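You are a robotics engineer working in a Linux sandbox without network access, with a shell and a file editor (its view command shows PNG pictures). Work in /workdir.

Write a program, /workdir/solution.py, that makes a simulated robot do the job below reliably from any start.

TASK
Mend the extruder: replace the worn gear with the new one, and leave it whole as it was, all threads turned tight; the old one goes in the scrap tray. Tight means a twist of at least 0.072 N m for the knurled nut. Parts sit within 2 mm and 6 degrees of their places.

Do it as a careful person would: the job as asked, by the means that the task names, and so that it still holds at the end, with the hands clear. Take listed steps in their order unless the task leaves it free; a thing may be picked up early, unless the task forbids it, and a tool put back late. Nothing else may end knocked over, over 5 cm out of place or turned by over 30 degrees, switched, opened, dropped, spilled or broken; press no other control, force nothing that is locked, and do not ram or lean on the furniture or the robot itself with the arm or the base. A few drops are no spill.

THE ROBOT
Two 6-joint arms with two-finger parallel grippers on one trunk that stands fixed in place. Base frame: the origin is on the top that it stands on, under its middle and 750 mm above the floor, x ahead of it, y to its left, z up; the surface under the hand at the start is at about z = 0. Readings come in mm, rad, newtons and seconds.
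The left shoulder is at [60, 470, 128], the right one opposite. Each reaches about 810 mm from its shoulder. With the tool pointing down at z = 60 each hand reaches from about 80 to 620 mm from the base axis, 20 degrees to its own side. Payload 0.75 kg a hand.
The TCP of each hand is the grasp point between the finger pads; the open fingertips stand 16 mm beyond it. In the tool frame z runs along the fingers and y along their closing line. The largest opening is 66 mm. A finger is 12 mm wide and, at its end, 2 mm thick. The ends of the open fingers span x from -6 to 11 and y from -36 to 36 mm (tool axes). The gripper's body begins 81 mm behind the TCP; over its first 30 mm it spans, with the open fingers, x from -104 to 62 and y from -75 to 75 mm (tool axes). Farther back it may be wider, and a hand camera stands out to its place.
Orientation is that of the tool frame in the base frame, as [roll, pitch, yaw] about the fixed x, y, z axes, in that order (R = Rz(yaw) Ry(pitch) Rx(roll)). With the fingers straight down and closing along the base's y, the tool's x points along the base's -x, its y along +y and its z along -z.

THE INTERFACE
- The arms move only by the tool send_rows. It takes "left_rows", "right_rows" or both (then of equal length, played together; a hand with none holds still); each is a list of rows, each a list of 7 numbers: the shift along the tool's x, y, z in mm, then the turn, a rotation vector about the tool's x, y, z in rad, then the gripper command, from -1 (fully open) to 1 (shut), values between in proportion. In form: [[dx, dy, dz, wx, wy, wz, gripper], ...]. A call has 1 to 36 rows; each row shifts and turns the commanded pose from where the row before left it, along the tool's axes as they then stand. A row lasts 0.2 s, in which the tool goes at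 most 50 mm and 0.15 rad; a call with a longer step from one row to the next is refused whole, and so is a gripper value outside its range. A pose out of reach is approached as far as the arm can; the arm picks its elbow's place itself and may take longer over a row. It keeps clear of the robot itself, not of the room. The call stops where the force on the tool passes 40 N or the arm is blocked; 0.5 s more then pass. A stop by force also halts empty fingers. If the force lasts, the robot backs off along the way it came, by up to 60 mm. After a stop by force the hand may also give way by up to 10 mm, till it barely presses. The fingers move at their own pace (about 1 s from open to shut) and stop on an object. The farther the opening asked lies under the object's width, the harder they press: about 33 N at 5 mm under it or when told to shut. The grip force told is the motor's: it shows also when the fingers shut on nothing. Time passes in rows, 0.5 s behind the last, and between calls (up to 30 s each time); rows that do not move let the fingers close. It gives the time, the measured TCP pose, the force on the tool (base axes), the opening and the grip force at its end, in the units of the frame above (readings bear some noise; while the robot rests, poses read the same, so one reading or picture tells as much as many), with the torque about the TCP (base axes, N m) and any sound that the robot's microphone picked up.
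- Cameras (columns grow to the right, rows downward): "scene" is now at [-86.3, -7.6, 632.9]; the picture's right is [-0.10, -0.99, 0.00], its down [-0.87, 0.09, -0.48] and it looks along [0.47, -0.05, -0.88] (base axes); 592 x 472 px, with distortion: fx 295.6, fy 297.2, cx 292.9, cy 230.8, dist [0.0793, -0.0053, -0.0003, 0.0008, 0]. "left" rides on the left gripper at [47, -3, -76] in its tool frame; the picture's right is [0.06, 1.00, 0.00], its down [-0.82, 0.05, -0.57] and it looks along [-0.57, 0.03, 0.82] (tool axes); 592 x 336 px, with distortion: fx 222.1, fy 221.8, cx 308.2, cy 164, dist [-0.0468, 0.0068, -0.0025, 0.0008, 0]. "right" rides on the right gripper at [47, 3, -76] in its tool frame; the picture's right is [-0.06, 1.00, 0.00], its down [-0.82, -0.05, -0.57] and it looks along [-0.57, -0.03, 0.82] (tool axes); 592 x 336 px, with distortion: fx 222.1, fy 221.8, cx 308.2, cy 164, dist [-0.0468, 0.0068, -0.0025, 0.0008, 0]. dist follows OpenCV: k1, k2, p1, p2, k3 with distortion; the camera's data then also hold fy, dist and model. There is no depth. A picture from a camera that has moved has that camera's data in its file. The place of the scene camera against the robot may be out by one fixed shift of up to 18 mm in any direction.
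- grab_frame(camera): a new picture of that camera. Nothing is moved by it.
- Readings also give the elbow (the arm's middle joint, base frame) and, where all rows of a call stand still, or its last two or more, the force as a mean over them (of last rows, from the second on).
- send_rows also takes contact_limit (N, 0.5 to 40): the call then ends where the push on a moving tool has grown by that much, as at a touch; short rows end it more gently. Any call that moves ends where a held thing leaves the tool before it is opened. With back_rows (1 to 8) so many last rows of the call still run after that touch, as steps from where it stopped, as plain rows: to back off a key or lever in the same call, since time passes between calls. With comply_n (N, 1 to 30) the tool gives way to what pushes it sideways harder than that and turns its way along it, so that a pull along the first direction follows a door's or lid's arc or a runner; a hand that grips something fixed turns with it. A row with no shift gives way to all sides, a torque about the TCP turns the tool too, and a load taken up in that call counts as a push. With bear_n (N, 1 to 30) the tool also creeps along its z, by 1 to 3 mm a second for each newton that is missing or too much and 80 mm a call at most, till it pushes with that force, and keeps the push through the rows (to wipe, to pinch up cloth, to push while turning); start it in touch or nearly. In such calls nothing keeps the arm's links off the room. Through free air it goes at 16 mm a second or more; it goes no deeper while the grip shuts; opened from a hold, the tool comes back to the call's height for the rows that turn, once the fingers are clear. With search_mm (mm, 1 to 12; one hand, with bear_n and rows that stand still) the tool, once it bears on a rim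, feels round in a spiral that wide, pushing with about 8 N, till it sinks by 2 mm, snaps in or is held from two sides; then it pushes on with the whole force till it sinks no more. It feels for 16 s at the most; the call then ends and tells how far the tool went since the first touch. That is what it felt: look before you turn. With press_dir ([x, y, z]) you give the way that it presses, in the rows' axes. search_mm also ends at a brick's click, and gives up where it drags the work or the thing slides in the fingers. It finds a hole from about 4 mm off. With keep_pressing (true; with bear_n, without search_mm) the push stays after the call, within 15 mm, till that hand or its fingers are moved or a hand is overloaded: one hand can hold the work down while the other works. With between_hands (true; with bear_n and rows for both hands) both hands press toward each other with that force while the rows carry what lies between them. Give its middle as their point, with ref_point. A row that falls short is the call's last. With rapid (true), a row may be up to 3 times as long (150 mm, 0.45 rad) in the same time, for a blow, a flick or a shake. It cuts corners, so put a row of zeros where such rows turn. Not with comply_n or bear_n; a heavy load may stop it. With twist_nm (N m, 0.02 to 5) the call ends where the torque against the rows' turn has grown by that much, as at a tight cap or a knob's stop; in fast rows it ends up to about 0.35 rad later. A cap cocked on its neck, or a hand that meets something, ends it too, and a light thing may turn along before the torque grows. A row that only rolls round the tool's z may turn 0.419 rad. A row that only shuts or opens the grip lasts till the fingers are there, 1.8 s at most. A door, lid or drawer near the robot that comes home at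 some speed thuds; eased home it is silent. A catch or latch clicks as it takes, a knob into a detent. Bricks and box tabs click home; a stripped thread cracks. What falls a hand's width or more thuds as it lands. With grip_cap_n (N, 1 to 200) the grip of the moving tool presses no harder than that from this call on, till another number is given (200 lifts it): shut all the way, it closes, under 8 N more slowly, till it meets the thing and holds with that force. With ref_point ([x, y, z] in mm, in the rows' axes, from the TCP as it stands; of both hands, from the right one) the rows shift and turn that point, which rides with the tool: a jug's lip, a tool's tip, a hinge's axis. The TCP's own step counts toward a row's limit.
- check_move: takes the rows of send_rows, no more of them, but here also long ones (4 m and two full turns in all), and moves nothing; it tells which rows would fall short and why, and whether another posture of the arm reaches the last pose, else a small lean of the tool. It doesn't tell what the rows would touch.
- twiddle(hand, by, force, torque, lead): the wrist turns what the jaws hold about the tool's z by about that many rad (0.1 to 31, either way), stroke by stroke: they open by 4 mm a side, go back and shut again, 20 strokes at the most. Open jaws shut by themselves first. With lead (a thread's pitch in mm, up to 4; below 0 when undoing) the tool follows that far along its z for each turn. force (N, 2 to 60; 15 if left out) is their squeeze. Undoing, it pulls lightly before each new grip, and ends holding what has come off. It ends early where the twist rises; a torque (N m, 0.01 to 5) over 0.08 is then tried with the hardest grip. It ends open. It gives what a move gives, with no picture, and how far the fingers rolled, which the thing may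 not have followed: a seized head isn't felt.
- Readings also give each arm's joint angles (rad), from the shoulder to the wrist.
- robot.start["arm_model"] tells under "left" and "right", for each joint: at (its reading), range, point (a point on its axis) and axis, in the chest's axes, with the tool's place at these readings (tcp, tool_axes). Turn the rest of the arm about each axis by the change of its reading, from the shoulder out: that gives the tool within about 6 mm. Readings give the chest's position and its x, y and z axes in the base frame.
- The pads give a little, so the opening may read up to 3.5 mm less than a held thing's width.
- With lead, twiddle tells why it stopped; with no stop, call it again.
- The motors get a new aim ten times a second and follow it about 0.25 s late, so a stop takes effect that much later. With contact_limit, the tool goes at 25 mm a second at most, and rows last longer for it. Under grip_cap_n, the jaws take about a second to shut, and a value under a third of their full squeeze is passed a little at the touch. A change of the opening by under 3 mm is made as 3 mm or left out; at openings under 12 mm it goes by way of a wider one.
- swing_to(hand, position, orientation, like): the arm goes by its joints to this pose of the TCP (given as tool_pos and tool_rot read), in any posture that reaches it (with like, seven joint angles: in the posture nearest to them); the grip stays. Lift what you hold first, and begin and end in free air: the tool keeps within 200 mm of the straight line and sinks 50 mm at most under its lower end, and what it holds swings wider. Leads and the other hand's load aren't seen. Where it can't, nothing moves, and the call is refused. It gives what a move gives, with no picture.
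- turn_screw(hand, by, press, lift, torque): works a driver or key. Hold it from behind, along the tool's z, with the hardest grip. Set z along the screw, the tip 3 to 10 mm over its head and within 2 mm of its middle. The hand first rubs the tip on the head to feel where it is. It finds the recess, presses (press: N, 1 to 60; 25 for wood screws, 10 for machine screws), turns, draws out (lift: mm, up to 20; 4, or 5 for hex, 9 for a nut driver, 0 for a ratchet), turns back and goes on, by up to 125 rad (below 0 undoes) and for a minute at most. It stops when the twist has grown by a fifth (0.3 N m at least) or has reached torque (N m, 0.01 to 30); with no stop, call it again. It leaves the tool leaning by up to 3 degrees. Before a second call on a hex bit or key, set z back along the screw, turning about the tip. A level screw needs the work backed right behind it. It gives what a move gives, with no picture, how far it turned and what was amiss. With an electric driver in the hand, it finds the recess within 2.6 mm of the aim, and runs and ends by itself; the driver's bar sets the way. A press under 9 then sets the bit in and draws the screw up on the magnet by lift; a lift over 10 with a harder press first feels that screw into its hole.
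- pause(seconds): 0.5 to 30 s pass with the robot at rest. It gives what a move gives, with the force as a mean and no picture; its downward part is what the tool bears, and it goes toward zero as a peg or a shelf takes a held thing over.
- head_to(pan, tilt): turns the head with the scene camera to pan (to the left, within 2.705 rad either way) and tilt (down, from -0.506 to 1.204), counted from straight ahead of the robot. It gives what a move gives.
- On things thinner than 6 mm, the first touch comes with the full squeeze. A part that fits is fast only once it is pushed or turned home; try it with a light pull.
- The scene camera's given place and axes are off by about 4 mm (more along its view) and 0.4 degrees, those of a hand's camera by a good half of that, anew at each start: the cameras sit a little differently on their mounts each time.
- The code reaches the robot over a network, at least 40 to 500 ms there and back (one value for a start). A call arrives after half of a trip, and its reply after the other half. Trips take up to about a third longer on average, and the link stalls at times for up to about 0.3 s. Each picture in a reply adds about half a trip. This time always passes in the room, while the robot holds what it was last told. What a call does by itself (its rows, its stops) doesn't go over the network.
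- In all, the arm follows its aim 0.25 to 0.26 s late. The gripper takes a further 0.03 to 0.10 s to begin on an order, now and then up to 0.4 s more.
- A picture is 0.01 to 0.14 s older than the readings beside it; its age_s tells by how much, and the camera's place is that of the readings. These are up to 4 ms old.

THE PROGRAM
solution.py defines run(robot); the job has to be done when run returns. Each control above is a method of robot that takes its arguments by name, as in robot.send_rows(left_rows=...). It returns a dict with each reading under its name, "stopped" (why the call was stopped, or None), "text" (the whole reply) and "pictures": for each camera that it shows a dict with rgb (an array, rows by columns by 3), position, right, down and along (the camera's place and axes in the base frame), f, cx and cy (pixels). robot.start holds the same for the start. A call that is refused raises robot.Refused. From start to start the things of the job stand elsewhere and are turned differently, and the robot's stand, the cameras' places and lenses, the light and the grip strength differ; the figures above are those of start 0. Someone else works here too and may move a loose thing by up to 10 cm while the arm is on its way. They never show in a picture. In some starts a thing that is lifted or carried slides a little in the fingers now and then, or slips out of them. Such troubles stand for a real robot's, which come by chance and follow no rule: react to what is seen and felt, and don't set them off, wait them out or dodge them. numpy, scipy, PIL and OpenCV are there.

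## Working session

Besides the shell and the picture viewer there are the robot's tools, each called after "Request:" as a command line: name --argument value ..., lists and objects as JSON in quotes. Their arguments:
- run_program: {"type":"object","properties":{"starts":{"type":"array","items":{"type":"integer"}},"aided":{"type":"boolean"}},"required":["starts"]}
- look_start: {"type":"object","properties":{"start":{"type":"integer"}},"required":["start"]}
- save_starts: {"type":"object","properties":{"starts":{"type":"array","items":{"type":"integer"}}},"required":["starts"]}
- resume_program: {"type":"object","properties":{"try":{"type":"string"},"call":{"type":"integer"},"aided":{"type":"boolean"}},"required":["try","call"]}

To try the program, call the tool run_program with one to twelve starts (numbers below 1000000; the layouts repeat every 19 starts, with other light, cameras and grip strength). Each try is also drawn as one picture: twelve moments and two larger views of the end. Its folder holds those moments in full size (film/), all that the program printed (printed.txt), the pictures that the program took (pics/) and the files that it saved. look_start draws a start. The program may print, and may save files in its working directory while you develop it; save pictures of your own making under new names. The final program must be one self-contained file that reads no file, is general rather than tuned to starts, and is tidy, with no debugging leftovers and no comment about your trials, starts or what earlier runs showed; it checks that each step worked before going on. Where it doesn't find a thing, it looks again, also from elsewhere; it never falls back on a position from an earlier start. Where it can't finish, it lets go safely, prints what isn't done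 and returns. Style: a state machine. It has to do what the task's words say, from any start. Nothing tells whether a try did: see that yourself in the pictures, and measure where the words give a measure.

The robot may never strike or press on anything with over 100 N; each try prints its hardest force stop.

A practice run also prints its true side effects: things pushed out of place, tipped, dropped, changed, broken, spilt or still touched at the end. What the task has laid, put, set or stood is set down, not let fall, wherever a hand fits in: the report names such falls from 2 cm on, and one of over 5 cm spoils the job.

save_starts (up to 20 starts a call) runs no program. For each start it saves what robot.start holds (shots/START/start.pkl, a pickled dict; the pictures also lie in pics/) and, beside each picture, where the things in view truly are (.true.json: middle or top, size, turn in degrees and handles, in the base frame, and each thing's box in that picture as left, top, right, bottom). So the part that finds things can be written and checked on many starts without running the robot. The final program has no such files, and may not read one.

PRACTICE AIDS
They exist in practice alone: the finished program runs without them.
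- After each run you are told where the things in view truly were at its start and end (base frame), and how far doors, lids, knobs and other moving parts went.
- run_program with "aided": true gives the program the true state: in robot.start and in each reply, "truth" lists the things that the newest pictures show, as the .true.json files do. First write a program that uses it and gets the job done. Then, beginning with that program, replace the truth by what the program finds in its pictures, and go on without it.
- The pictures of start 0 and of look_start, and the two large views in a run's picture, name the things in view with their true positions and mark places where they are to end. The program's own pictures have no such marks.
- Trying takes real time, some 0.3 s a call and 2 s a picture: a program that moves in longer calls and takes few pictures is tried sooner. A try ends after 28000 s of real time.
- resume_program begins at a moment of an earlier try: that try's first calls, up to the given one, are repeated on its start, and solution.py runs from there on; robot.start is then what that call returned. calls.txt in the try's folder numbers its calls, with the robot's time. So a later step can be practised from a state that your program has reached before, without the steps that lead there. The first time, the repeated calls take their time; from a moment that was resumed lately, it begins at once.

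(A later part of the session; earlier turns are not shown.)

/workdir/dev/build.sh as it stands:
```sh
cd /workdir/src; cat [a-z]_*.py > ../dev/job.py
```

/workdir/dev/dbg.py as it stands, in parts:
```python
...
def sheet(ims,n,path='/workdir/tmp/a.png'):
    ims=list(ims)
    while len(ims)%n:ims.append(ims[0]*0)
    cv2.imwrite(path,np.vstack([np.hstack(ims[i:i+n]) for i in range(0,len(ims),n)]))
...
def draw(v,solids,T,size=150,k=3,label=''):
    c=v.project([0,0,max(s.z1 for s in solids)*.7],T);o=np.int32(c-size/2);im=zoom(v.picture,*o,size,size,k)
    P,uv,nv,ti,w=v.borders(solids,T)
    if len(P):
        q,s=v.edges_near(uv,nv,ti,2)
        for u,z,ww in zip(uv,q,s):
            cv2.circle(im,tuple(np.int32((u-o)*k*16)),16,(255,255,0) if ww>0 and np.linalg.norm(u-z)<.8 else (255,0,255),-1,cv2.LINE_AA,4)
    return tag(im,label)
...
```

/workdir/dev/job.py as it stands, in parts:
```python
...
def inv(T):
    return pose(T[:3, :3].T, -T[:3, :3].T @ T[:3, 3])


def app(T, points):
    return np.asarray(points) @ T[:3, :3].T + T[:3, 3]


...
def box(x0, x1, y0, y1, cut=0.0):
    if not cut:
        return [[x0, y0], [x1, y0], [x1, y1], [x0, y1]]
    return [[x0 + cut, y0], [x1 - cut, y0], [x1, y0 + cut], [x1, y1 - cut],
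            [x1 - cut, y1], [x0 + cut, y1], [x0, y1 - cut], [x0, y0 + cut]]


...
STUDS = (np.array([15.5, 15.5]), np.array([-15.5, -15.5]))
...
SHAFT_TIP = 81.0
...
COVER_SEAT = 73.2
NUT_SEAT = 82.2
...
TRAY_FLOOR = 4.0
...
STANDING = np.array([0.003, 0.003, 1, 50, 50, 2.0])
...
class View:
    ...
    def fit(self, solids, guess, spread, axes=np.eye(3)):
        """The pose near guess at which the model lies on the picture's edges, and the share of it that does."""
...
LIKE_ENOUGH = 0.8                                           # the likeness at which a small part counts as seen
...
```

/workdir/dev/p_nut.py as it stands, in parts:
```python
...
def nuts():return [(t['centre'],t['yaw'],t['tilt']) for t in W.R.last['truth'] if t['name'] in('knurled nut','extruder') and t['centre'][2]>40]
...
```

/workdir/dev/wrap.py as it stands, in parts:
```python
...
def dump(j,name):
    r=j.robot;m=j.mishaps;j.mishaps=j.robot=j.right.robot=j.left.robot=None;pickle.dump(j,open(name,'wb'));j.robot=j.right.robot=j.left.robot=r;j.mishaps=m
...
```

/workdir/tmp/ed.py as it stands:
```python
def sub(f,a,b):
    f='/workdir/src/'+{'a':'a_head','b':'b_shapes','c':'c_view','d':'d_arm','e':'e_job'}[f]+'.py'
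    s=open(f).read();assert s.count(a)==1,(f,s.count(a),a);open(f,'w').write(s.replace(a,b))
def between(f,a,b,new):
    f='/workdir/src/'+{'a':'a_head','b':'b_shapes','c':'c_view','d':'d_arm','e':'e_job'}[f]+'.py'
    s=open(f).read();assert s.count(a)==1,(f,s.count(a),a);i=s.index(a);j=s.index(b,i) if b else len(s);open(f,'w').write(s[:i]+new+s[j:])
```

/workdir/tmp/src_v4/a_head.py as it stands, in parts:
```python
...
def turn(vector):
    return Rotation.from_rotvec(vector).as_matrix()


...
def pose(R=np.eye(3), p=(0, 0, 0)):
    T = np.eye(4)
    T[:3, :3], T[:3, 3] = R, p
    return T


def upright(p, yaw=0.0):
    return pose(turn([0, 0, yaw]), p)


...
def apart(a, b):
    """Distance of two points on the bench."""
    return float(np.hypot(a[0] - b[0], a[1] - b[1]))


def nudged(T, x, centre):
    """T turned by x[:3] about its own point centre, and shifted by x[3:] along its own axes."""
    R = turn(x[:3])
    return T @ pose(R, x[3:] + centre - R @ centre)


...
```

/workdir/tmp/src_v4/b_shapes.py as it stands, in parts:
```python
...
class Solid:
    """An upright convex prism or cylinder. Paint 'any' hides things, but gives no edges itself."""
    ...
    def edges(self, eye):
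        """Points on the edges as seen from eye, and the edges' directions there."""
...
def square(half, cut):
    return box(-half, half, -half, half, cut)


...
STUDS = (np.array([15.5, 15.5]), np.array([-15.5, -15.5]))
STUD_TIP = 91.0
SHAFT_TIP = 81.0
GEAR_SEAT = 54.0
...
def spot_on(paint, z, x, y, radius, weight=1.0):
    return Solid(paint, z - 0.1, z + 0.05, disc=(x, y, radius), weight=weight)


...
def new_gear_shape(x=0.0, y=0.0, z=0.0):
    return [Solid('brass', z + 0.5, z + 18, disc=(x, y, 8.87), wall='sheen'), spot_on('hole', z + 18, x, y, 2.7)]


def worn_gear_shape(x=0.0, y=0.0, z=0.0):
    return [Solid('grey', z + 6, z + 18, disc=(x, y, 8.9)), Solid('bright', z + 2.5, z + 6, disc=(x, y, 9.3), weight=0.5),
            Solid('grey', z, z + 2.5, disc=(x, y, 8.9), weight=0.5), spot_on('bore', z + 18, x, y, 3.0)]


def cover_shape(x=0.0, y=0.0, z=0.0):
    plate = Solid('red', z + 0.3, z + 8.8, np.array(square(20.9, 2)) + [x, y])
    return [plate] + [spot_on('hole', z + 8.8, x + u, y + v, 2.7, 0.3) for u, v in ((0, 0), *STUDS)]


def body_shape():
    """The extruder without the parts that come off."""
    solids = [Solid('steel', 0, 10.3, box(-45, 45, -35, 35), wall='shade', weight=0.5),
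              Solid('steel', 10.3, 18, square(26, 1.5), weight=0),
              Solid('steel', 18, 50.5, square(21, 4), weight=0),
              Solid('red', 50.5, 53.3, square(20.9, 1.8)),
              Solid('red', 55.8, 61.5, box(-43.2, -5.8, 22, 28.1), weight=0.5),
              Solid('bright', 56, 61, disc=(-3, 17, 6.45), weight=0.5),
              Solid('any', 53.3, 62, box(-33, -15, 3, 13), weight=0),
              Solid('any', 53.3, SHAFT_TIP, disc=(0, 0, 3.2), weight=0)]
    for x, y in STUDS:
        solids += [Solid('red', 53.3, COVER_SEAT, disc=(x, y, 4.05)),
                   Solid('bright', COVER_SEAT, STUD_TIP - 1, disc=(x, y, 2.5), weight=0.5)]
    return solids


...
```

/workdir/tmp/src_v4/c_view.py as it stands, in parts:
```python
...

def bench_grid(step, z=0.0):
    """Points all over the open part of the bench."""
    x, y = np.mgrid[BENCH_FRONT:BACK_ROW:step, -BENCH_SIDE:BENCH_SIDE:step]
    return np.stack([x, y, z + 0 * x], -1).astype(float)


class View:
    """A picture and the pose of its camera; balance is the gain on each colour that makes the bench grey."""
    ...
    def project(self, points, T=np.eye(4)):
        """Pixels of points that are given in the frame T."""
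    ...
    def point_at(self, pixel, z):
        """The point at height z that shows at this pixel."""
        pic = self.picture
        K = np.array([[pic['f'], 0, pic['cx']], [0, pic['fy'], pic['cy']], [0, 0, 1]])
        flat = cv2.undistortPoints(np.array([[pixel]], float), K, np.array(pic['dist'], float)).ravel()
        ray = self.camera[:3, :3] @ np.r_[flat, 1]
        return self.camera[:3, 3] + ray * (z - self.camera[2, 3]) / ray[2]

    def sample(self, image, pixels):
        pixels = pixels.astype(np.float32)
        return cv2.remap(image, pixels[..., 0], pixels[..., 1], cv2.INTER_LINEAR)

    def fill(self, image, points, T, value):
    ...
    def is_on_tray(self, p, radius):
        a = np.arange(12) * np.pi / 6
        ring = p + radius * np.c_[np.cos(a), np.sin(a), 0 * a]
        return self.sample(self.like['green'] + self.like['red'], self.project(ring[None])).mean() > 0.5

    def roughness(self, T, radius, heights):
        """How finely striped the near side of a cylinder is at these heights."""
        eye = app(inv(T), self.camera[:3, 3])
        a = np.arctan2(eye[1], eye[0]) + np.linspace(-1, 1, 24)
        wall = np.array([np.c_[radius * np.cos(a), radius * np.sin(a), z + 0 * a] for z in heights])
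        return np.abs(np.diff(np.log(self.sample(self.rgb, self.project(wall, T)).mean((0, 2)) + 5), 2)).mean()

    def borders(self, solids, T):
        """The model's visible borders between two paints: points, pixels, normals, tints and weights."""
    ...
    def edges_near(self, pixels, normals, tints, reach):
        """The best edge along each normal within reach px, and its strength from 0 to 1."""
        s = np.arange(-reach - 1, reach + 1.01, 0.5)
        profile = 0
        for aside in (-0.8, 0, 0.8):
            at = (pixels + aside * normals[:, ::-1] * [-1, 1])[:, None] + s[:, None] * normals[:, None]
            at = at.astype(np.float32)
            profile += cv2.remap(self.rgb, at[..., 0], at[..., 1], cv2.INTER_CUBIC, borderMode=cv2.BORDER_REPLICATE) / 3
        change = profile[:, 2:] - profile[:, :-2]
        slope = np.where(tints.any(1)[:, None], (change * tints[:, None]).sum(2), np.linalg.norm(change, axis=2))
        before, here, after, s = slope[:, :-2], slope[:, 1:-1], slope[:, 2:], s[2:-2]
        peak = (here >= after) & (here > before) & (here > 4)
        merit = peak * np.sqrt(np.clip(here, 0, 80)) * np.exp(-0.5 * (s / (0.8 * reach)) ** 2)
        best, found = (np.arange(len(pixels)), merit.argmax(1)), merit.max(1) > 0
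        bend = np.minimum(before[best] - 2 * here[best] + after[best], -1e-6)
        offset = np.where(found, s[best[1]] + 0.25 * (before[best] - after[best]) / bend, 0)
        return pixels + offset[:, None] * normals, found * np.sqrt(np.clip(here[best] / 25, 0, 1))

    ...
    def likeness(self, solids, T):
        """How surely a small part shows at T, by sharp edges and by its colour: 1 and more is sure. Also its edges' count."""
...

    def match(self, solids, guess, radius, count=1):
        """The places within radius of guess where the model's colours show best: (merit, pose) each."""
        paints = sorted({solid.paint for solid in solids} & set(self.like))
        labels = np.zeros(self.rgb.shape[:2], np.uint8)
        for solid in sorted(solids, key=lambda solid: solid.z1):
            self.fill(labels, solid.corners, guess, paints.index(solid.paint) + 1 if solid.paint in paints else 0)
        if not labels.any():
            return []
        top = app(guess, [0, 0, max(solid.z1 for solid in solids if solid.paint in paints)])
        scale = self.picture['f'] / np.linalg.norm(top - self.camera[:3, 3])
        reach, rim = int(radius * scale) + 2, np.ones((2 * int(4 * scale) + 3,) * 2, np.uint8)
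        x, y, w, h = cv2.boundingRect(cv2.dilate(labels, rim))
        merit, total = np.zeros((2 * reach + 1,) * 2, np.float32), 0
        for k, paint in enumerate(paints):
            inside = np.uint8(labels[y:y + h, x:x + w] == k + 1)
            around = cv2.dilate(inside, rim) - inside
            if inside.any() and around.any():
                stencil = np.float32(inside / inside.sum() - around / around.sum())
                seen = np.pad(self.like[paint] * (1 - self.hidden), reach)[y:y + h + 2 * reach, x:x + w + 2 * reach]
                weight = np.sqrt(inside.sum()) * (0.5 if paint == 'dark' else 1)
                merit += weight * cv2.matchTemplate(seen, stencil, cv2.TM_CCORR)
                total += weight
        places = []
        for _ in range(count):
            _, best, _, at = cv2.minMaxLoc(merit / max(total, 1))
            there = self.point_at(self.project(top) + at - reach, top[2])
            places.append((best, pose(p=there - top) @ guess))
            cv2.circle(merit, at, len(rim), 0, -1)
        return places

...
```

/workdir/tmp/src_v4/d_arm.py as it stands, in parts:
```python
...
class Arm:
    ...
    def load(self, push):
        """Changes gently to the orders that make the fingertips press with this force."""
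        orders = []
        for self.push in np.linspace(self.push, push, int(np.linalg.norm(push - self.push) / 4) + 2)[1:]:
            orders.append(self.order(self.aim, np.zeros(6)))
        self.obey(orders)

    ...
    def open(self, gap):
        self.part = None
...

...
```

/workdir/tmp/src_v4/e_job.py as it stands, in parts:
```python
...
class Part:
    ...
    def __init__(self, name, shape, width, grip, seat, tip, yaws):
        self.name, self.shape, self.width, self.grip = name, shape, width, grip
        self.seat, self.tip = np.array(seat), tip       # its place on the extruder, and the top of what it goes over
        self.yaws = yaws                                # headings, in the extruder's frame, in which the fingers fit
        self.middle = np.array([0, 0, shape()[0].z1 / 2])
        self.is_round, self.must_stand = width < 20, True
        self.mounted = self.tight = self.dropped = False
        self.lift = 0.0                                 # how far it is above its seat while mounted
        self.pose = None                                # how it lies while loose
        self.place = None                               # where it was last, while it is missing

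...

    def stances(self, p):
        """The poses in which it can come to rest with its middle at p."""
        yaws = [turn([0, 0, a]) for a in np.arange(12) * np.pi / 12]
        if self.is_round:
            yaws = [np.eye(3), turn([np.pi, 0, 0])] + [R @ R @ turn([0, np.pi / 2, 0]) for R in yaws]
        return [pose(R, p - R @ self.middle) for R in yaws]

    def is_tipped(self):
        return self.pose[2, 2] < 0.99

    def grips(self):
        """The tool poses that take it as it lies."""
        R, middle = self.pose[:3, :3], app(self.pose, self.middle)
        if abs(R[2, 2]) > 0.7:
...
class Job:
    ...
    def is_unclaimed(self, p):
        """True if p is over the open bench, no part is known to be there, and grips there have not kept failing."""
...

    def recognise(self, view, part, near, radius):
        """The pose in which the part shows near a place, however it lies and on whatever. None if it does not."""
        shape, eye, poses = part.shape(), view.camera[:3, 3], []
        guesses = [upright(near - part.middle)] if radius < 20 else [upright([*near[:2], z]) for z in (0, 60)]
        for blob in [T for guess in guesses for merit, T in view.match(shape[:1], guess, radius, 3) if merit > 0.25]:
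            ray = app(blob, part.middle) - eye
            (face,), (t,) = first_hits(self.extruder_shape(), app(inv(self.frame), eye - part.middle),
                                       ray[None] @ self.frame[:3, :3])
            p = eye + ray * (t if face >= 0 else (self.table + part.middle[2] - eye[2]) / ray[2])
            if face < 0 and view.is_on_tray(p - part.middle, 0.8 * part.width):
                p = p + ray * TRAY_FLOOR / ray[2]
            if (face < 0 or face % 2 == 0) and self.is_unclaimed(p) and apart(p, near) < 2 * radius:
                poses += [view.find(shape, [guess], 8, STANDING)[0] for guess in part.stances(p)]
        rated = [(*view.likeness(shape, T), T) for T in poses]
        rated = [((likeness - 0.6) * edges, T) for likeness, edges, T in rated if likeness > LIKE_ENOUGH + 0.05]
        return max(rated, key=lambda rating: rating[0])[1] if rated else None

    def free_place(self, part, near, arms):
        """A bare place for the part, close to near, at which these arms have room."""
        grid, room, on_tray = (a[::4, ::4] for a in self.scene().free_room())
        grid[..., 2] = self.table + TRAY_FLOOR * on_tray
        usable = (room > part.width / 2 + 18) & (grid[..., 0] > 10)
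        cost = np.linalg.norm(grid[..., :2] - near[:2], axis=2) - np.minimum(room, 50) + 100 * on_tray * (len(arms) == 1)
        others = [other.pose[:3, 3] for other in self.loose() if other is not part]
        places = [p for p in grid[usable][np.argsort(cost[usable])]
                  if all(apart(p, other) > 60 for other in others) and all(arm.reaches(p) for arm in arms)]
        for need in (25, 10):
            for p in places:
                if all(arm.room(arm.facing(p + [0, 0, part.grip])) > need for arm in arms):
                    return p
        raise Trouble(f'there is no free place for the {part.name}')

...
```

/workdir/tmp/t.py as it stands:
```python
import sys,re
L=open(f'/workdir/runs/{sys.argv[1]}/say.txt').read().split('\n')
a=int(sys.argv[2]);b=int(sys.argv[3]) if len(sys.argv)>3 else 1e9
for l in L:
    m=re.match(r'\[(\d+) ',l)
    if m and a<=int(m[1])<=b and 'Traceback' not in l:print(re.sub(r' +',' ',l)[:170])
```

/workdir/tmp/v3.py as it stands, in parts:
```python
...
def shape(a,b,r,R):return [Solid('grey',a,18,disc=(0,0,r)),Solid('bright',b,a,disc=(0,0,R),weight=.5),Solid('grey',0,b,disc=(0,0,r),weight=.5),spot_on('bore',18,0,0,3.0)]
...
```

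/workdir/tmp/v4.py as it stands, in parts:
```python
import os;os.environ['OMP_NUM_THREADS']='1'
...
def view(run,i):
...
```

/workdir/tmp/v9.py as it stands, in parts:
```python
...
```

```bash
cd /workdir/tmp; cat > v10.py <<'E'
from v4 import *
for d in sorted(glob.glob('/workdir/runs/039_*')+glob.glob('/workdir/runs/040_*')):
    last=None
    for n,f in sorted((int(f.split('ck_')[1].split('_')[0]),f) for f in glob.glob(d+'/ck_*')):
        j=pickle.load(open(f,'rb'))
        for a in (j.right,j.left):
            if np.abs(a.droop).max()>0.06 and last!=(a.side,a.droop.tolist()):print(f[14:],a.side,a.droop,a.q,a.aim);last=(a.side,a.droop.tolist())
E
python3 v10.py | head -12; cd ..; python3 tmp/t.py 040_start41 55 205 | grep -v "load\|glance" | cut -c1-190 | tail -32
```

```text
039_start17/ck_527_recover.pkl left [ 0.11  0.32 -1.17 -1.74  1.34  1.75] [ 1.32  0.7   0.97 -0.07  1.92 -0.28] [ 1.16  0.13  2.43  2.16  0.36 -2.42]
039_start17/ck_540_recover.pkl left [-0.15  0.86 -2.57 -0.79  2.65  0.23] [ 1.35  0.63  0.81 -0.01  2.19  0.07] [ 1.67 -0.05  2.55 -1.2   0.55  1.97]
039_start17/ck_553_recover.pkl left [-1.02  1.12 -3.85  0.78  3.97 -1.12] [0.6  0.27 0.96 0.76 2.2  0.29] [ 1.68 -0.05  2.56 -1.2   0.55  1.99]
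039_start17/ck_566_recover.pkl left [-2.15  1.4  -4.85  2.3   5.27 -3.22] [ 0.27  0.31  1.3   0.69  2.19 -0.63] [ 1.68 -0.05  2.56 -1.21  0.56  1.99]
039_start17/ck_576_end.pkl left [-3.13  2.24 -6.72  3.79  6.6  -5.6 ] [ 0.48  0.99  0.24  0.67  2.23 -0.98] [ 1.7  -0.06  2.57 -1.22  0.56  2.02]
040_start44/ck_229_recover.pkl right [-0.   -0.08 -0.01 -0.01  0.08 -0.03] [ 1.33  0.25  2.1  -0.42  1.35  2.6 ] [ 1.33  0.25  2.1  -0.42  1.35  2.6 ]
[96 165s] recognise v- new gear [ 303.35 -255.73 -0.01] None
[100 170s] recognise v- new gear [ 299.86 -147.79 -0.01] None
[104 176s] recognise v- new gear [ 190. -150. 0.] None
[108 182s] recognise v- new gear [ 290. -350. 0.] None
[112 188s] recognise v- new gear [ 190. -350. 0.] None
[116 194s] recognise v- new gear [290. -50. 0.] None
[120 200s] recognise v- new gear [190. -50. 0.] None
[124 206s] recognise v- new gear [ 90. -250. 0.] None
[128 212s] recognise v- new gear [ 90. -150. 0.] None
[132 218s] recognise v- new gear [ 90. -350. 0.] None
[136 226s] recognise v- new gear [ 90. -50. 0.] None
[141 237s] recognise v19 new gear [290. 50. 0.] (array([199.07, 66.43, 13.93]), array([-0., 0., 1.]), array([ 0.98, 87. ]))
[144 243s] recognise v20 new gear [199.07 66.43 13.93] (array([200.33, 64.38, 12.34]), array([-0., -0., -1.]), array([ 0.99, 39. ]))
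[144 243s] STATE rescue [('extruder', [251.0, -205.0, 46.0], -88.0, 0), ('extruder cover', [251.0, -205.0, 77.0], -88.0, 0), ('new gear', [210.0, 72.0, 13.0], -85.0, 0), 
[146 247s] place [116. 70. -0.01]
[150 255s] like [ 0.96 39. ]
[150 255s] find v21 0.76 at [203.61 66.1 20.88] 172.1 moved [ 3.28 1.72 -0.46]
[150 255s] grip [198.86 68.11 24.34] z [ 0.57 -0.24 -0.79] room 59 slack 41.0 short -1.96 [('new gear', [210.0, 72.0, 13.0], -85.0, 0)]
[155 266s] settle 2 [ 0.59 -0.65 0.07] [-0.07 -0.07 0.02]
[170 291s] Trouble in rescue: the left hand does not get to its place
[170 291s] STATE recover [('extruder', [251.0, -205.0, 46.0], -88.0, 0), ('extruder cover', [251.0, -205.0, 77.0], -88.0, 0), ('new gear', [213.0, 69.0, 13.0], -85.0, 0),
[184 315s] lift knurled nut 0.02543973529479615 [(0.73, array([0.07, 0.08, 0.03]))]
[187 321s] lift knurled nut 0.03216981484634118 [(0.89, array([ 0. , -0.01, 0.03]))]
[187 321s] STATE search [('extruder', [251.0, -205.0, 46.0], -88.0, 0), ('extruder cover', [251.0, -205.0, 77.0], -88.0, 0), ('new gear', [196.0, 93.0, 13.0], -85.0, 0), 
[192 332s] recognise v26 new gear [203.61 66.1 11.88] (array([186.14, 90.56, 12.94]), array([-0., -0., 1.]), array([ 1.09, 80. ]))
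[195 338s] recognise v27 new gear [186.14 90.56 12.94] (array([192.07, 89.9 , 10.01]), array([ 1. , 0.04, -0. ]), array([ 0.96, 53. ]))
[195 338s] STATE rescue [('extruder', [251.0, -205.0, 46.0], -88.0, 0), ('extruder cover', [251.0, -205.0, 77.0], -88.0, 0), ('new gear', [196.0, 93.0, 13.0], -85.0, 0), 
[197 342s] place [108. 78. -0.01]
[201 350s] like [ 0.6 53. ]
[201 350s] find v28 0.43 at [185.68 84.03 11.06] -5.0 moved [ 2.58 -6.55 1.04]
[201 350s] Trouble in rescue: the new gear is not where it was
[201 350s] STATE recover [('extruder', [251.0, -205.0, 46.0], -88.0, 0), ('extruder cover', [251.0, -205.0, 77.0], -88.0, 0), ('new gear', [196.0, 93.0, 13.0], -85.0, 0),
```

```bash
cd /workdir/tmp; cat > e1.py <<'E'
from ed import *
# ---- shapes
sub('b',"""STUD_TIP = 91.0
""","""FOOT_TOP = 10.3
PLATE_TOP = 53.3
STUD_TIP = 91.0
""")
sub('b',"""    return [Solid('brass', z + 0.5, z + 18, disc=(x, y, 8.87), wall='sheen'), spot_on('hole', z + 18, x, y, 2.7)]""",
"""    return [Solid('brass', z + 0.5, z + 18, disc=(x, y, 8.87), wall='sheen'),
            spot_on('hole', z + 18, x, y, 2.7), spot_on('hole', z + 0.55, x, y, 2.7)]""")
sub('b',"""    return [Solid('grey', z + 6, z + 18, disc=(x, y, 8.9)), Solid('bright', z + 2.5, z + 6, disc=(x, y, 9.3), weight=0.5),
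            Solid('grey', z, z + 2.5, disc=(x, y, 8.9), weight=0.5), spot_on('bore', z + 18, x, y, 3.0)]""",
"""    return [Solid('grey', z + 6, z + 18, disc=(x, y, 8.9)),
            Solid('bright', z + 2.5, z + 6, disc=(x, y, 9.3), weight=0.5),
            Solid('grey', z, z + 2.5, disc=(x, y, 8.9), weight=0.5),
            spot_on('bore', z + 18, x, y, 3.0), spot_on('bore', z + 0.05, x, y, 3.0)]""")
sub('b',"""    return [plate] + [spot_on('hole', z + 8.8, x + u, y + v, 2.7, 0.3) for u, v in ((0, 0), *STUDS)]""",
"""    return [plate] + [spot_on('hole', z + 8.8, x + u, y + v, 2.7, 0.3) for u, v in ((0, 0), *STUDS)]""")
between('b',"    solids = [Solid('steel', 0, 10.3","    return solids","""    solids = [Solid('steel', 0, FOOT_TOP, box(-45, 45, -35, 35), wall='shade', weight=0.5),
              Solid('steel', FOOT_TOP, 18, square(26, 1.5), weight=0),
              Solid('steel', 18, 50.5, square(21, 4), weight=0),
              Solid('red', 50.5, PLATE_TOP, square(20.9, 1.8)),
              Solid('red', 55.8, 61.5, box(-43.2, -5.8, 22, 28.1), weight=0.5),
              Solid('bright', 56, 61, disc=(-3, 17, 6.45), weight=0.5),
              Solid('any', PLATE_TOP, 62, box(-33, -15, 3, 13), weight=0),
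              Solid('any', PLATE_TOP, SHAFT_TIP, disc=(0, 0, 3.2), weight=0)]
    for x, y in STUDS:
        solids += [Solid('red', PLATE_TOP, COVER_SEAT, disc=(x, y, 4.05)),
                   Solid('bright', COVER_SEAT, STUD_TIP - 1, disc=(x, y, 2.5), weight=0.5)]
""")
# ---- view
sub('c',"""def bench_grid(step""","""def slopes(change, tints):
    \"\"\"How strong colour changes are across borders: along the tint where a border has one.\"\"\"
    return np.where(tints.any(-1), (change * tints).sum(-1), np.linalg.norm(change, axis=-1))


def bench_grid(step""")
sub('c',"""        change = profile[:, 2:] - profile[:, :-2]
        slope = np.where(tints.any(1)[:, None], (change * tints[:, None]).sum(2), np.linalg.norm(change, axis=2))
""","""        slope = slopes(profile[:, 2:] - profile[:, :-2], tints[:, None])
""")
sub('c',"""    def match(self, solids""","""    def snap(self, solids, guess, radius):
        \"\"\"The guess, shifted over the bench by up to radius to where its borders meet the sharpest edges.\"\"\"
        _, pixels, normals, tints, weights = self.borders(solids, guess)
        if len(pixels) < 12:
            return guess
        middle = app(guess, solids[0].corners.mean(0))
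        reach = min(int(radius * self.picture['f'] / np.linalg.norm(middle - self.camera[:3, 3])) + 1, 60)
        shifts = np.mgrid[-reach:reach + 1, -reach:reach + 1].reshape(2, -1).T
        shown = np.where(self.hidden[..., None], np.float32(np.nan), self.rgb)
        ahead, behind = (self.sample(shown, pixels + shifts[:, None] + s * normals, np.nan) for s in (0.7, -0.7))
        best = shifts[(np.clip(np.nan_to_num(slopes(ahead - behind, tints)), 0, 50) @ weights).argmax()]
        return pose(p=self.point_at(self.project(middle) + best, middle[2]) - middle) @ guess

    def surest(self, solids, guesses, least):
        \"\"\"Fits a small part near each guess (pose, radius). The pose that shows most surely, or None.\"\"\"
        poses = [self.fit(solids, self.snap(solids, guess, radius), STANDING)[0] for guess, radius in guesses]
        rated = [(*self.likeness(solids, T), T) for T in poses]
        rated = [((likeness - 0.6) * edges, T) for likeness, edges, T in rated if likeness > least]
        return max(rated, key=lambda rating: rating[0])[1] if rated else None

    def match(self, solids""")
sub('c',"""    def sample(self, image, pixels):
        pixels = pixels.astype(np.float32)
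        return cv2.remap(image, pixels[..., 0], pixels[..., 1], cv2.INTER_LINEAR)
""","""    def sample(self, image, pixels, beyond=0.0):
        pixels = pixels.astype(np.float32)
        return cv2.remap(image, pixels[..., 0], pixels[..., 1], cv2.INTER_LINEAR, borderValue=(beyond,) * 3)
""")
# ---- job: recognition
between('e',"    def stances(self, p):","    def is_tipped","""    def stances(self, p):
        \"\"\"The poses in which it can stand at p; once it is upset, also those in which it can lie there.\"\"\"
        yaws = [turn([0, 0, a]) for a in np.arange(12) * np.pi / 12]
        turns = [np.eye(3)] if self.is_round else yaws
        if self.is_round and self.is_upset:
            turns += [turn([np.pi, 0, 0])] + [R @ R @ turn([0, np.pi / 2, 0]) for R in yaws]
        return [pose(R, p + (self.middle if R[2, 2] ** 2 > 0.5 else [0, 0, self.width / 2]) - R @ self.middle)
                for R in turns]

    def flipped(self):
        return nudged(self.pose, np.array([np.pi, 0, 0, 0, 0, 0]), self.middle)

""")
between('e',"    def recognise(self, view","    def free_place","""    def leads(self, view, part, near):
        \"\"\"Where the part may stand near a place, and how far off: on the extruder, or where its colour shows.\"\"\"
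        if part.is_upset and apart(near, self.frame[:3, 3]) < 70:
            top = STUD_TIP if part is self.cover else NUT_SEAT if self.cover.mounted else PLATE_TOP
            yield app(self.frame, [0, 0, top]), 28
        for merit, T in view.match(part.shape()[:1], upright([*near[:2], 0]), 100, 4):
            p = T[:3, 3]
            is_on_foot = (np.abs(app(inv(self.frame), p)[:2]) < [45, 35]).all()
            floor = FOOT_TOP if is_on_foot else TRAY_FLOOR * view.is_on_tray(p, 0.8 * part.width)
            p = view.point_at(view.project(p + part.middle), floor + part.middle[2])
            if merit > 0.25 and self.is_unclaimed(p):
                yield p - part.middle, 13

    def recognise(self, view, part, leads):
        \"\"\"The pose in which the part shows at one of the leads, however it lies. None if it does not.\"\"\"
        guesses = [(T, radius) for p, radius in leads for T in part.stances(p)]
        T = view.surest(part.shape(), guesses, LIKE_ENOUGH + 0.05)
        return T if T is not None and self.is_unclaimed(app(T, part.middle)) else None

""")
sub('e',"self.mounted = self.tight = self.dropped = False","self.mounted = self.tight = self.is_upset = False")
E
python3 e1.py; cd ..; sh dev/build.sh; cat > tmp/evset.py <<'E'
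from v4 import *
import time
from multiprocessing import Pool
S=pickle.load(open('/workdir/tmp/set.pkl','rb'))
def one(k):
    s=S[k];rng=np.random.default_rng(k);j=pickle.load(open(s['ck'],'rb'));e=s['e']
    v=View(e['picture'],e['camera'],e['balance']);v.hidden=e['hidden']
    for p in j.parts:
        if not p.mounted:p.pose=None
    j.failed_grips=j.dead_ends=[];j.table=0
    part=j.parts[s['part']];part.mounted=False;part.is_upset=True
    if s['part']==0 and 0:j.nuts[1].mounted=False
    part.shape={0:nut_shape,2:cover_shape,3:worn_gear_shape,4:new_gear_shape}[s['part']]
    p=s['p'];t=time.time();out=[];floor=p[2]-(9 if s['tilt']>45 else part.middle[2]);T=None
    for radius in (70,4):
        leads=j.leads(v,part,p+np.r_[rng.uniform(-30,30,2),0]) if radius==70 else [(np.r_[p[:2]+rng.uniform(-3,3,2),floor],10)]
        T=j.recognise(v,part,leads)
        if T is None:out.append(('none',0,0));continue
        d=apart(app(T,part.middle),p);tilt=round(np.degrees(np.arccos(np.clip(T[2,2],-1,1)))/90)
        ok=d<14 and tilt%2==round(s['tilt']/90)%2
        out.append((('ok' if tilt==round(s['tilt']/90) or s['part']>2 else 'flip') if ok else 'other' if d>20 else 'bad',round(v.likeness(part.shape(),T)[0],2),round(d)))
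        if radius==70:p=app(T,part.middle) if ok else p
    return k,out,time.time()-t,T
if __name__=='__main__':
    R=Pool(2).map(one,range(len(S)));pickle.dump([r[:3] for r in R],open('/workdir/tmp/res.pkl','wb'));pickle.dump([r[3] for r in R],open('/workdir/tmp/resT.pkl','wb'))
    for key in sorted({(s['part'],round(s['tilt']/90)) for s in S}):
        g=[r for r in R if (S[r[0]]['part'],round(S[r[0]]['tilt']/90))==key]
        print(key,dict(Counter(r[1][0][0] for r in g)),dict(Counter(r[1][1][0] for r in g)),np.percentile([r[1][1][1] for r in g if r[1][1][0]=='ok'] or [0],[0,10,50]),round(np.mean([r[2] for r in g]),1))
E
cd tmp; time python3 evset.py;python3 v9.py 0234
```

```text
(0, 0) {'ok': 36, 'none': 2, 'other': 1, 'bad': 1} {'ok': 37, 'bad': 2, 'none': 1} [0.88 1.11 1.28] 1.3
(0, 1) {'ok': 25, 'none': 4, 'other': 1} {'ok': 25, 'none': 5} [0.86 0.93 1.09] 1.6
(2, 0) {'ok': 39, 'none': 1} {'ok': 39, 'none': 1} [0.98 1.04 1.13] 2.8
(3, 0) {'ok': 33, 'none': 2} {'ok': 35} [0.87 1.1  1.32] 2.2
(3, 1) {'ok': 14, 'other': 13, 'none': 11, 'bad': 2} {'ok': 21, 'none': 19} [0.86 0.86 1.05] 3.7
(4, 0) {'ok': 39, 'bad': 1} {'ok': 39, 'bad': 1} [0.89 0.99 1.24] 1.0
(4, 1) {'none': 13, 'ok': 23, 'bad': 4} {'none': 15, 'bad': 4, 'ok': 21} [0.85 0.87 1.04] 1.5
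real	4m46.614s
user	8m49.035s
sys	0m4.790s
```

View /workdir/tmp/a.png

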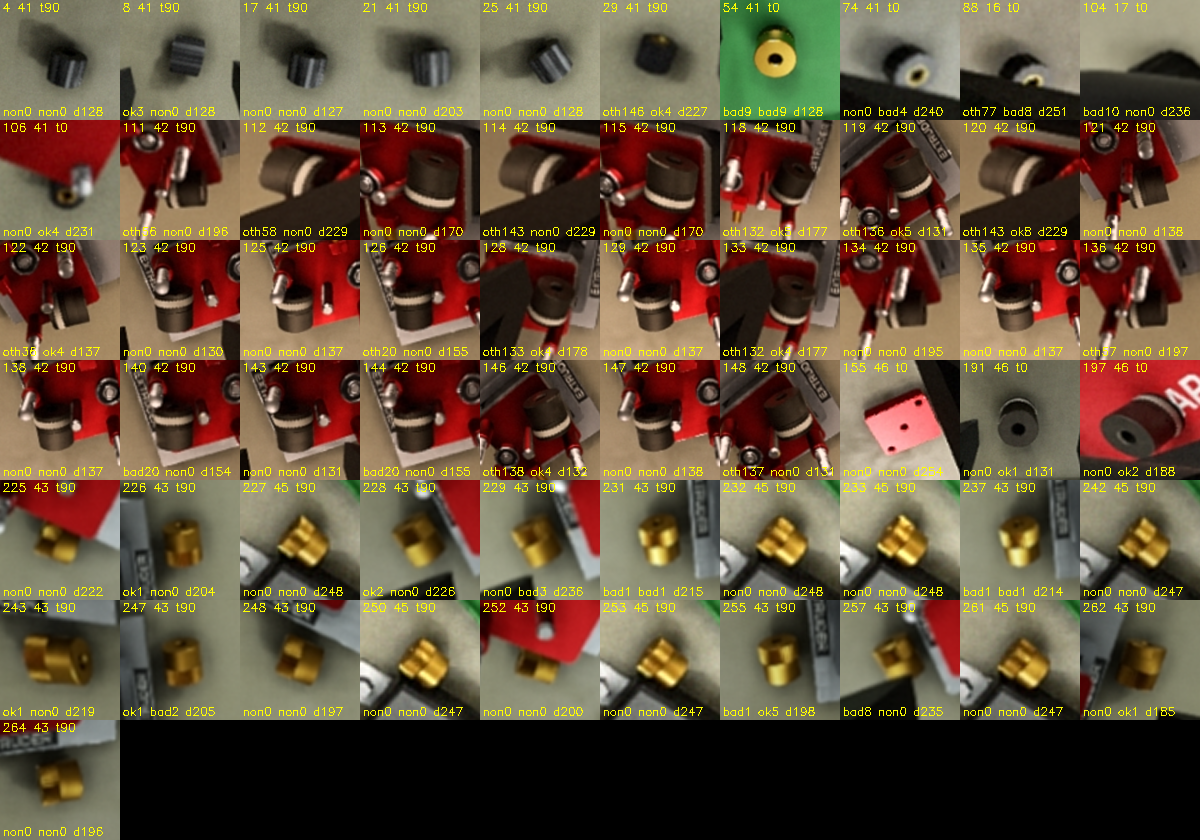

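```bash
cd /workdir/tmp; cat > v11.py <<'E'
from v4 import *
S=pickle.load(open('set.pkl','rb'));ims=[]
for k in map(int,sys.argv[1:]):
    s=S[k];j=pickle.load(open(s['ck'],'rb'));e=s['e'];v=View(e['picture'],e['camera'],e['balance']);v.hidden=e['hidden']
    part=j.parts[s['part']];part.is_upset=True;part.shape={0:nut_shape,2:cover_shape,3:worn_gear_shape,4:new_gear_shape}[s['part']];sh=part.shape()
    p=s['p'];floor=p[2]-(9 if s['tilt']>45 else part.middle[2])
    P=[v.fit(sh,v.snap(sh,T,12),STANDING)[0] for T in part.stances(np.r_[p[:2],floor])]
    R=sorted([((v.likeness(sh,T)[0]-.6)*v.likeness(sh,T)[1],i) for i,T in enumerate(P)],reverse=True)
    T=P[R[0][1]];size=int(42*222/s['dist']);l=v.likeness(sh,T)
    _,px,nv,ti,w=v.borders(sh,T);seen,st=v.edges_near(px,nv,ti,2);sharp=np.average((np.linalg.norm(seen-px,axis=1)<.8)*st**2,weights=w)
    print(k,[(i,round(r)) for r,i in R[:4]],round(sharp,2),round(l[0]-sharp,2),app(T,part.middle)-p)
    ims.append(draw(v,sh,T,size,201/size,f'{k} {l[0]:.2f} {l[1]:.0f}')[:200,:200])
sheet(ims,6)
E
python3 v11.py 4 8 17 21 25 54 113 115 123 125 191 226 228 231 243 247 227 262
```

```text
4 [(6, 12), (9, 2), (3, 2), (1, -1)] 0.65 0.19 [-4.08  0.64 -1.15]
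8 [(12, 10), (6, 10), (5, 7), (3, 7)] 0.72 0.19 [-3.12  0.46 -1.18]
17 [(6, 9), (9, 5), (3, 5), (1, -1)] 0.64 0.15 [-4.13  1.01 -2.13]
21 [(6, 9), (9, 7), (3, 7), (12, 6)] 0.53 0.24 [ 4.36 -1.06 -0.86]
25 [(6, 10), (3, 3), (2, 1), (5, 1)] 0.71 0.09 [-3.97  0.75 -1.36]
54 [(1, 22), (0, 22), (2, 22), (12, 15)] 0.54 0.36 [-6.49 -2.78  0.32]
113 [(12, 8), (9, 8), (10, -12), (4, -19)] 0.41 0.28 [-4.38  5.56 -0.53]
115 [(9, 14), (12, 13), (4, -10), (7, -15)] 0.55 0.21 [-3.13  6.06 -0.77]
123 [(8, 18), (2, 10), (12, -2), (5, -6)] 0.51 0.27 [-4.08  3.02 -0.88]
125 [(9, 22), (8, 19), (5, 0), (11, -6)] 0.56 0.27 [-4.62  3.37 -0.75]
191 [(0, 35), (1, 21), (2, 2), (13, -5)] 0.91 0.15 [-0.2  -1.41  0.01]
226 [(3, 20), (1, 20), (9, 19), (10, 18)] 0.43 0.4 [ 0.08  1.39 -1.18]
228 [(6, 10), (1, 10), (7, 6), (5, 5)] 0.55 0.26 [ 3.4   1.07 -0.75]
231 [(1, 31), (3, 22), (9, 14), (4, 13)] 0.58 0.4 [0.81 0.84 0.15]
243 [(3, 39), (10, 22), (4, 19), (9, 11)] 0.65 0.38 [ 0.83 -0.34 -0.37]
247 [(1, 20), (3, 19), (10, 19), (4, 14)] 0.51 0.36 [-0.8  -0.89 -0.1 ]
227 [(2, 45), (1, 34), (6, 31), (5, 26)] 0.74 0.36 [1.62 2.78 0.09]
262 [(4, 14), (1, 6), (10, 4), (7, -1)] 0.59 0.28 [ 0.71  0.91 -0.62]
```

View /workdir/tmp/a.png

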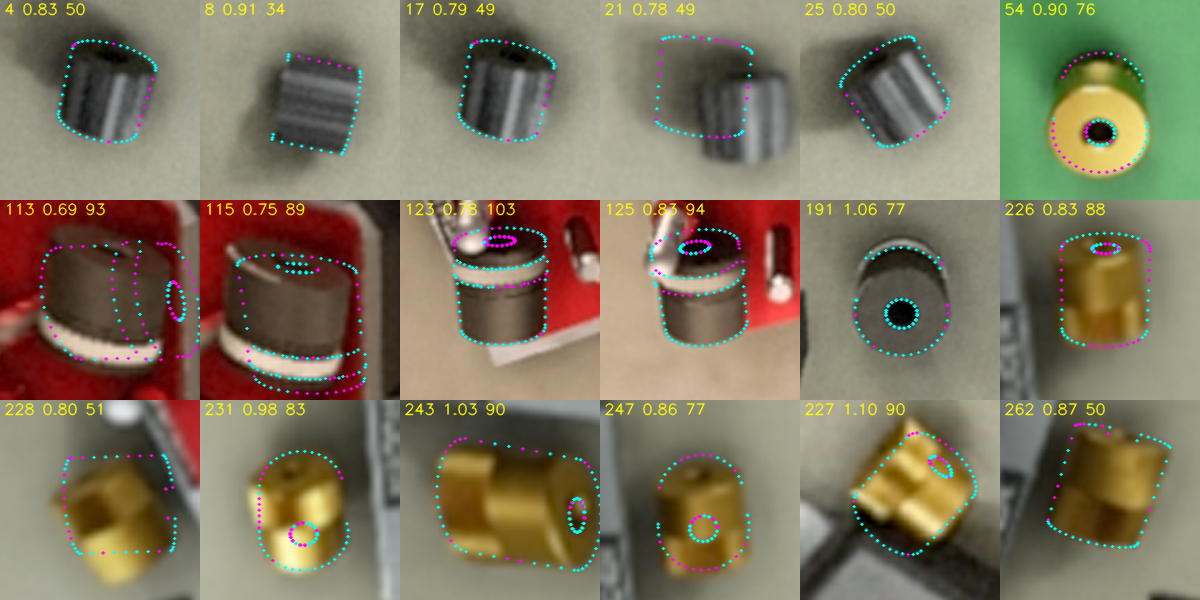

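```bash
cd /workdir; python3 tmp/t.py 040_start48 237 1200 | grep "recognise" | grep -v "None$" | cut -c1-170 | head -12; python3 tmp/t.py 040_start49 319 1900 | grep "recognise" | grep -v "None$" | cut -c1-170 | head -5;  python3 tmp/t.py 040_start45 414 1900 | grep "recognise" | grep -v "None$" | cut -c1-170 | head -5
```

```text
[314 454s] recognise v52 knurled nut [ 131.77 -171.11 0.22] (array([ 76.79, -171.25, 7.26]), array([ 0., -0., 1.]), array([ 1.19, 81. ]))
[324 468s] recognise v53 knurled nut [ 152.96 -277.02 0.22] (array([ 167.18, -210.61, 16.4 ]), array([0.97, 0.23, 0. ]), array([ 0.89, 42. ]))
[334 479s] recognise v54 knurled nut [ 90. -250. 0.] (array([ 76.98, -171.09, 7.1 ]), array([ 0., -0., 1.]), array([ 1.23, 83. ]))
[344 493s] recognise v55 knurled nut [ 190. -150. 0.] (array([ 229.14, -171.26, 7.16]), array([-0.1 , 0.99, -0. ]), array([ 0.87, 28. ]))
[347 498s] recognise v56 knurled nut [ 229.14 -171.26 7.16] (array([ 230.37, -170.8 , 7.57]), array([-0.22, 0.97, -0. ]), array([ 1., 28.]))
[377 538s] recognise v62 knurled nut [159.76 12.63 7.15] (array([196.28, 57.05, 11.2 ]), array([ 0.51, -0.86, -0. ]), array([ 0.9, 48. ]))
[417 591s] recognise v72 knurled nut [ 237.94 -149.38 -0.28] (array([ 206.94, -184.16, 24.99]), array([-0.98, -0.2 , -0. ]), array([ 0.94, 35. ]))
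[431 607s] recognise v74 knurled nut [ 290. -150. 0.] (array([ 231.48, -173.14, 7.49]), array([-0.96, -0.26, -0. ]), array([ 0.86, 47. ]))
[437 616s] recognise v76 knurled nut [ 231.48 -173.14 7.49] (array([ 230.6 , -172.37, 6.92]), array([-0.17, 0.99, 0. ]), array([ 0.89, 49. ]))
[501 698s] recognise v90 knurled nut [ 237.96 -149.63 -0.39] (array([ 206.88, -184.39, 24.14]), array([0.98, 0.19, 0. ]), array([ 1., 41.]))
[527 728s] recognise v95 knurled nut [ 290. -250. 0.] (array([ 244.77, -243.54, 7.39]), array([-0.96, -0.29, -0. ]), array([ 0.86, 45. ]))
[537 740s] recognise v98 knurled nut [ 132.08 -170.9 -0.39] (array([ 77.04, -171.59, 7.4 ]), array([ 0., -0., 1.]), array([ 1.3, 85. ]))
[446 772s] recognise v72 worn gear [165.74 286.88 9. ] (array([178.5 , 319.71, 8.82]), array([ 0., -0., 1.]), array([ 0.95, 63. ]))
[456 790s] recognise v75 worn gear [208.99 312.88 9. ] (array([183.65, 320.08, 8.9 ]), array([-1. , 0.07, -0. ]), array([ 0.85, 61.5 ]))
[466 809s] recognise v78 worn gear [175.77 322.48 9. ] (array([180.21, 323.36, 10.09]), array([-0.1, -1. , -0. ]), array([ 0.86, 77. ]))
[596 1031s] recognise v99 worn gear [ 90. 250. 0.] (array([170.35, 283.97, 8.8 ]), array([-0.82, 0.58, 0. ]), array([ 0.89, 70.5 ]))
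[652 1124s] recognise v109 worn gear [ 145.13 -176.33 54.34] (array([ 191.37, -181.06, 9.13]), array([-0.7 , 0.71, 0. ]), array([ 0.95, 27. ]))
[442 697s] recognise v50 new gear [190. -50. 0.] (array([279.99, -29.3 , 8.97]), array([ 0.07, 1. , -0. ]), array([ 1.36, 54. ]))
[486 763s] recognise v51 new gear [ 190. -150. 0.] (array([280.64, -28.62, 7.98]), array([ 0.02, 1. , -0. ]), array([ 1.2, 54. ]))
[631 950s] recognise v53 new gear [190. -50. 0.] (array([279.62, -29.17, 9.15]), array([ 0.04, 1. , -0. ]), array([ 1.32, 54. ]))
[675 1016s] recognise v54 new gear [ 190. -150. 0.] (array([279.96, -29. , 8.45]), array([ 0.04, 1. , -0. ]), array([ 1.26, 54. ]))
[809 1185s] recognise v56 new gear [202.36 19.82 136.36] (array([280.73, -28.9 , 8.55]), array([-0.08, -1. , 0. ]), array([ 1.33, 46. ]))
```

```bash
cd /workdir/tmp; cat > v12.py <<'E'
from v4 import *
S=pickle.load(open('set.pkl','rb'));TT=pickle.load(open('resT.pkl','rb'));ims=[]
for k,(s,T) in enumerate(zip(S,TT)):
    if s['part']!=4 or T is None or s['dist']>215:continue
    e=s['e'];v=View(e['picture'],e['camera'],e['balance'])
    if s['tilt']>45 and abs(T[2,2])>.5 or s['tilt']<45 and abs(T[2,2])<.5:continue
    ref=[0,0,1] if s['tilt']<45 else [.7,.7,0]
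    if T[:3,2]@ref<0:T=nudged(T,np.array([np.pi,0,0,0,0,0]),np.array([0,0,9]))
    a,b=(v.roughness(T,8.8,np.arange(4)+z) for z in (2,12))
    print(k,s['run'][-2:],int(s['tilt']),int(s['dist']),T[:3,2].round(1),round(np.log(a/b),2),end=' | ')
    if s['dist']<150 and len(ims)<24:ims.append(draw(v,new_gear_shape()[1:2],T,int(36*222/s['dist']),151/int(36*222/s['dist']),f'{k} {np.log(a/b):.2f}')[:150,:150])
sheet(ims,8)
E
python3 v12.py
```

```text
31 48 0 203 [-0.  0.  1.] 0.13 | 32 43 0 137 [-0. -0.  1.] 1.53 | 35 41 0 137 [-0.  0.  1.] 1.03 | 37 41 0 136 [0. 0. 1.] 1.2 | 38 48 0 203 [-0.  0.  1.] 0.28 | 39 17 0 146 [0. 0. 1.] 1.07 | 40 41 0 125 [-0. -0.  1.] 1.49 | 42 49 0 205 [-0.  0.  1.] 0.97 | 46 44 0 201 [-0.  0.  1.] 0.36 | 47 17 0 155 [0. 0. 1.] 0.17 | 48 17 0 155 [ 0. -0.  1.] 0.26 | 49 46 0 128 [0. 0. 1.] 1.91 | 51 45 0 137 [-0. -0.  1.] 0.73 | 53 47 0 134 [-0.  0.  1.] 1.44 | 57 42 0 130 [-0.  0.  1.] 0.51 | 58 46 0 200 [-0.  0.  1.] -0.3 | 59 47 0 205 [-0.  0.  1.] 0.13 | 60 43 0 126 [ 0. -0.  1.] 0.64 | 61 48 0 205 [-0.  0.  1.] 0.19 | 63 48 0 135 [ 0. -0.  1.] 0.57 | 66 46 0 140 [-0. -0.  1.] 0.92 | 67 46 0 129 [0. 0. 1.] 0.76 | 230 43 90 207 [ 0.7  0.7 -0. ] -0.11 | 234 43 90 193 [ 0.7  0.8 -0. ] -0.77 | 236 43 90 196 [0.7 0.8 0. ] -0.52 | 239 43 90 194 [ 0.6  0.8 -0. ] -0.83 | 241 43 90 116 [ 0.7  0.8 -0. ] -1.86 | 244 43 90 201 [0.7 0.7 0. ] -0.58 | 245 46 90 128 [0.1 1.  0. ] -1.61 | 246 43 90 206 [ 0.7  0.7 -0. ] -0.22 | 249 43 90 209 [ 0.7  0.7 -0. ] -0.65 | 251 43 90 203 [0.7 0.7 0. ] -0.42 | 255 43 90 198 [-0.4  0.9 -0. ] -0.2 | 256 43 90 202 [0.7 0.8 0. ] -0.92 | 259 46 90 202 [ 0.1  1.  -0. ] -0.78 | 260 43 90 196 [0.7 0.7 0. ] -0.59 | 262 43 90 184 [0.7 0.8 0. ] -0.36 | 
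```

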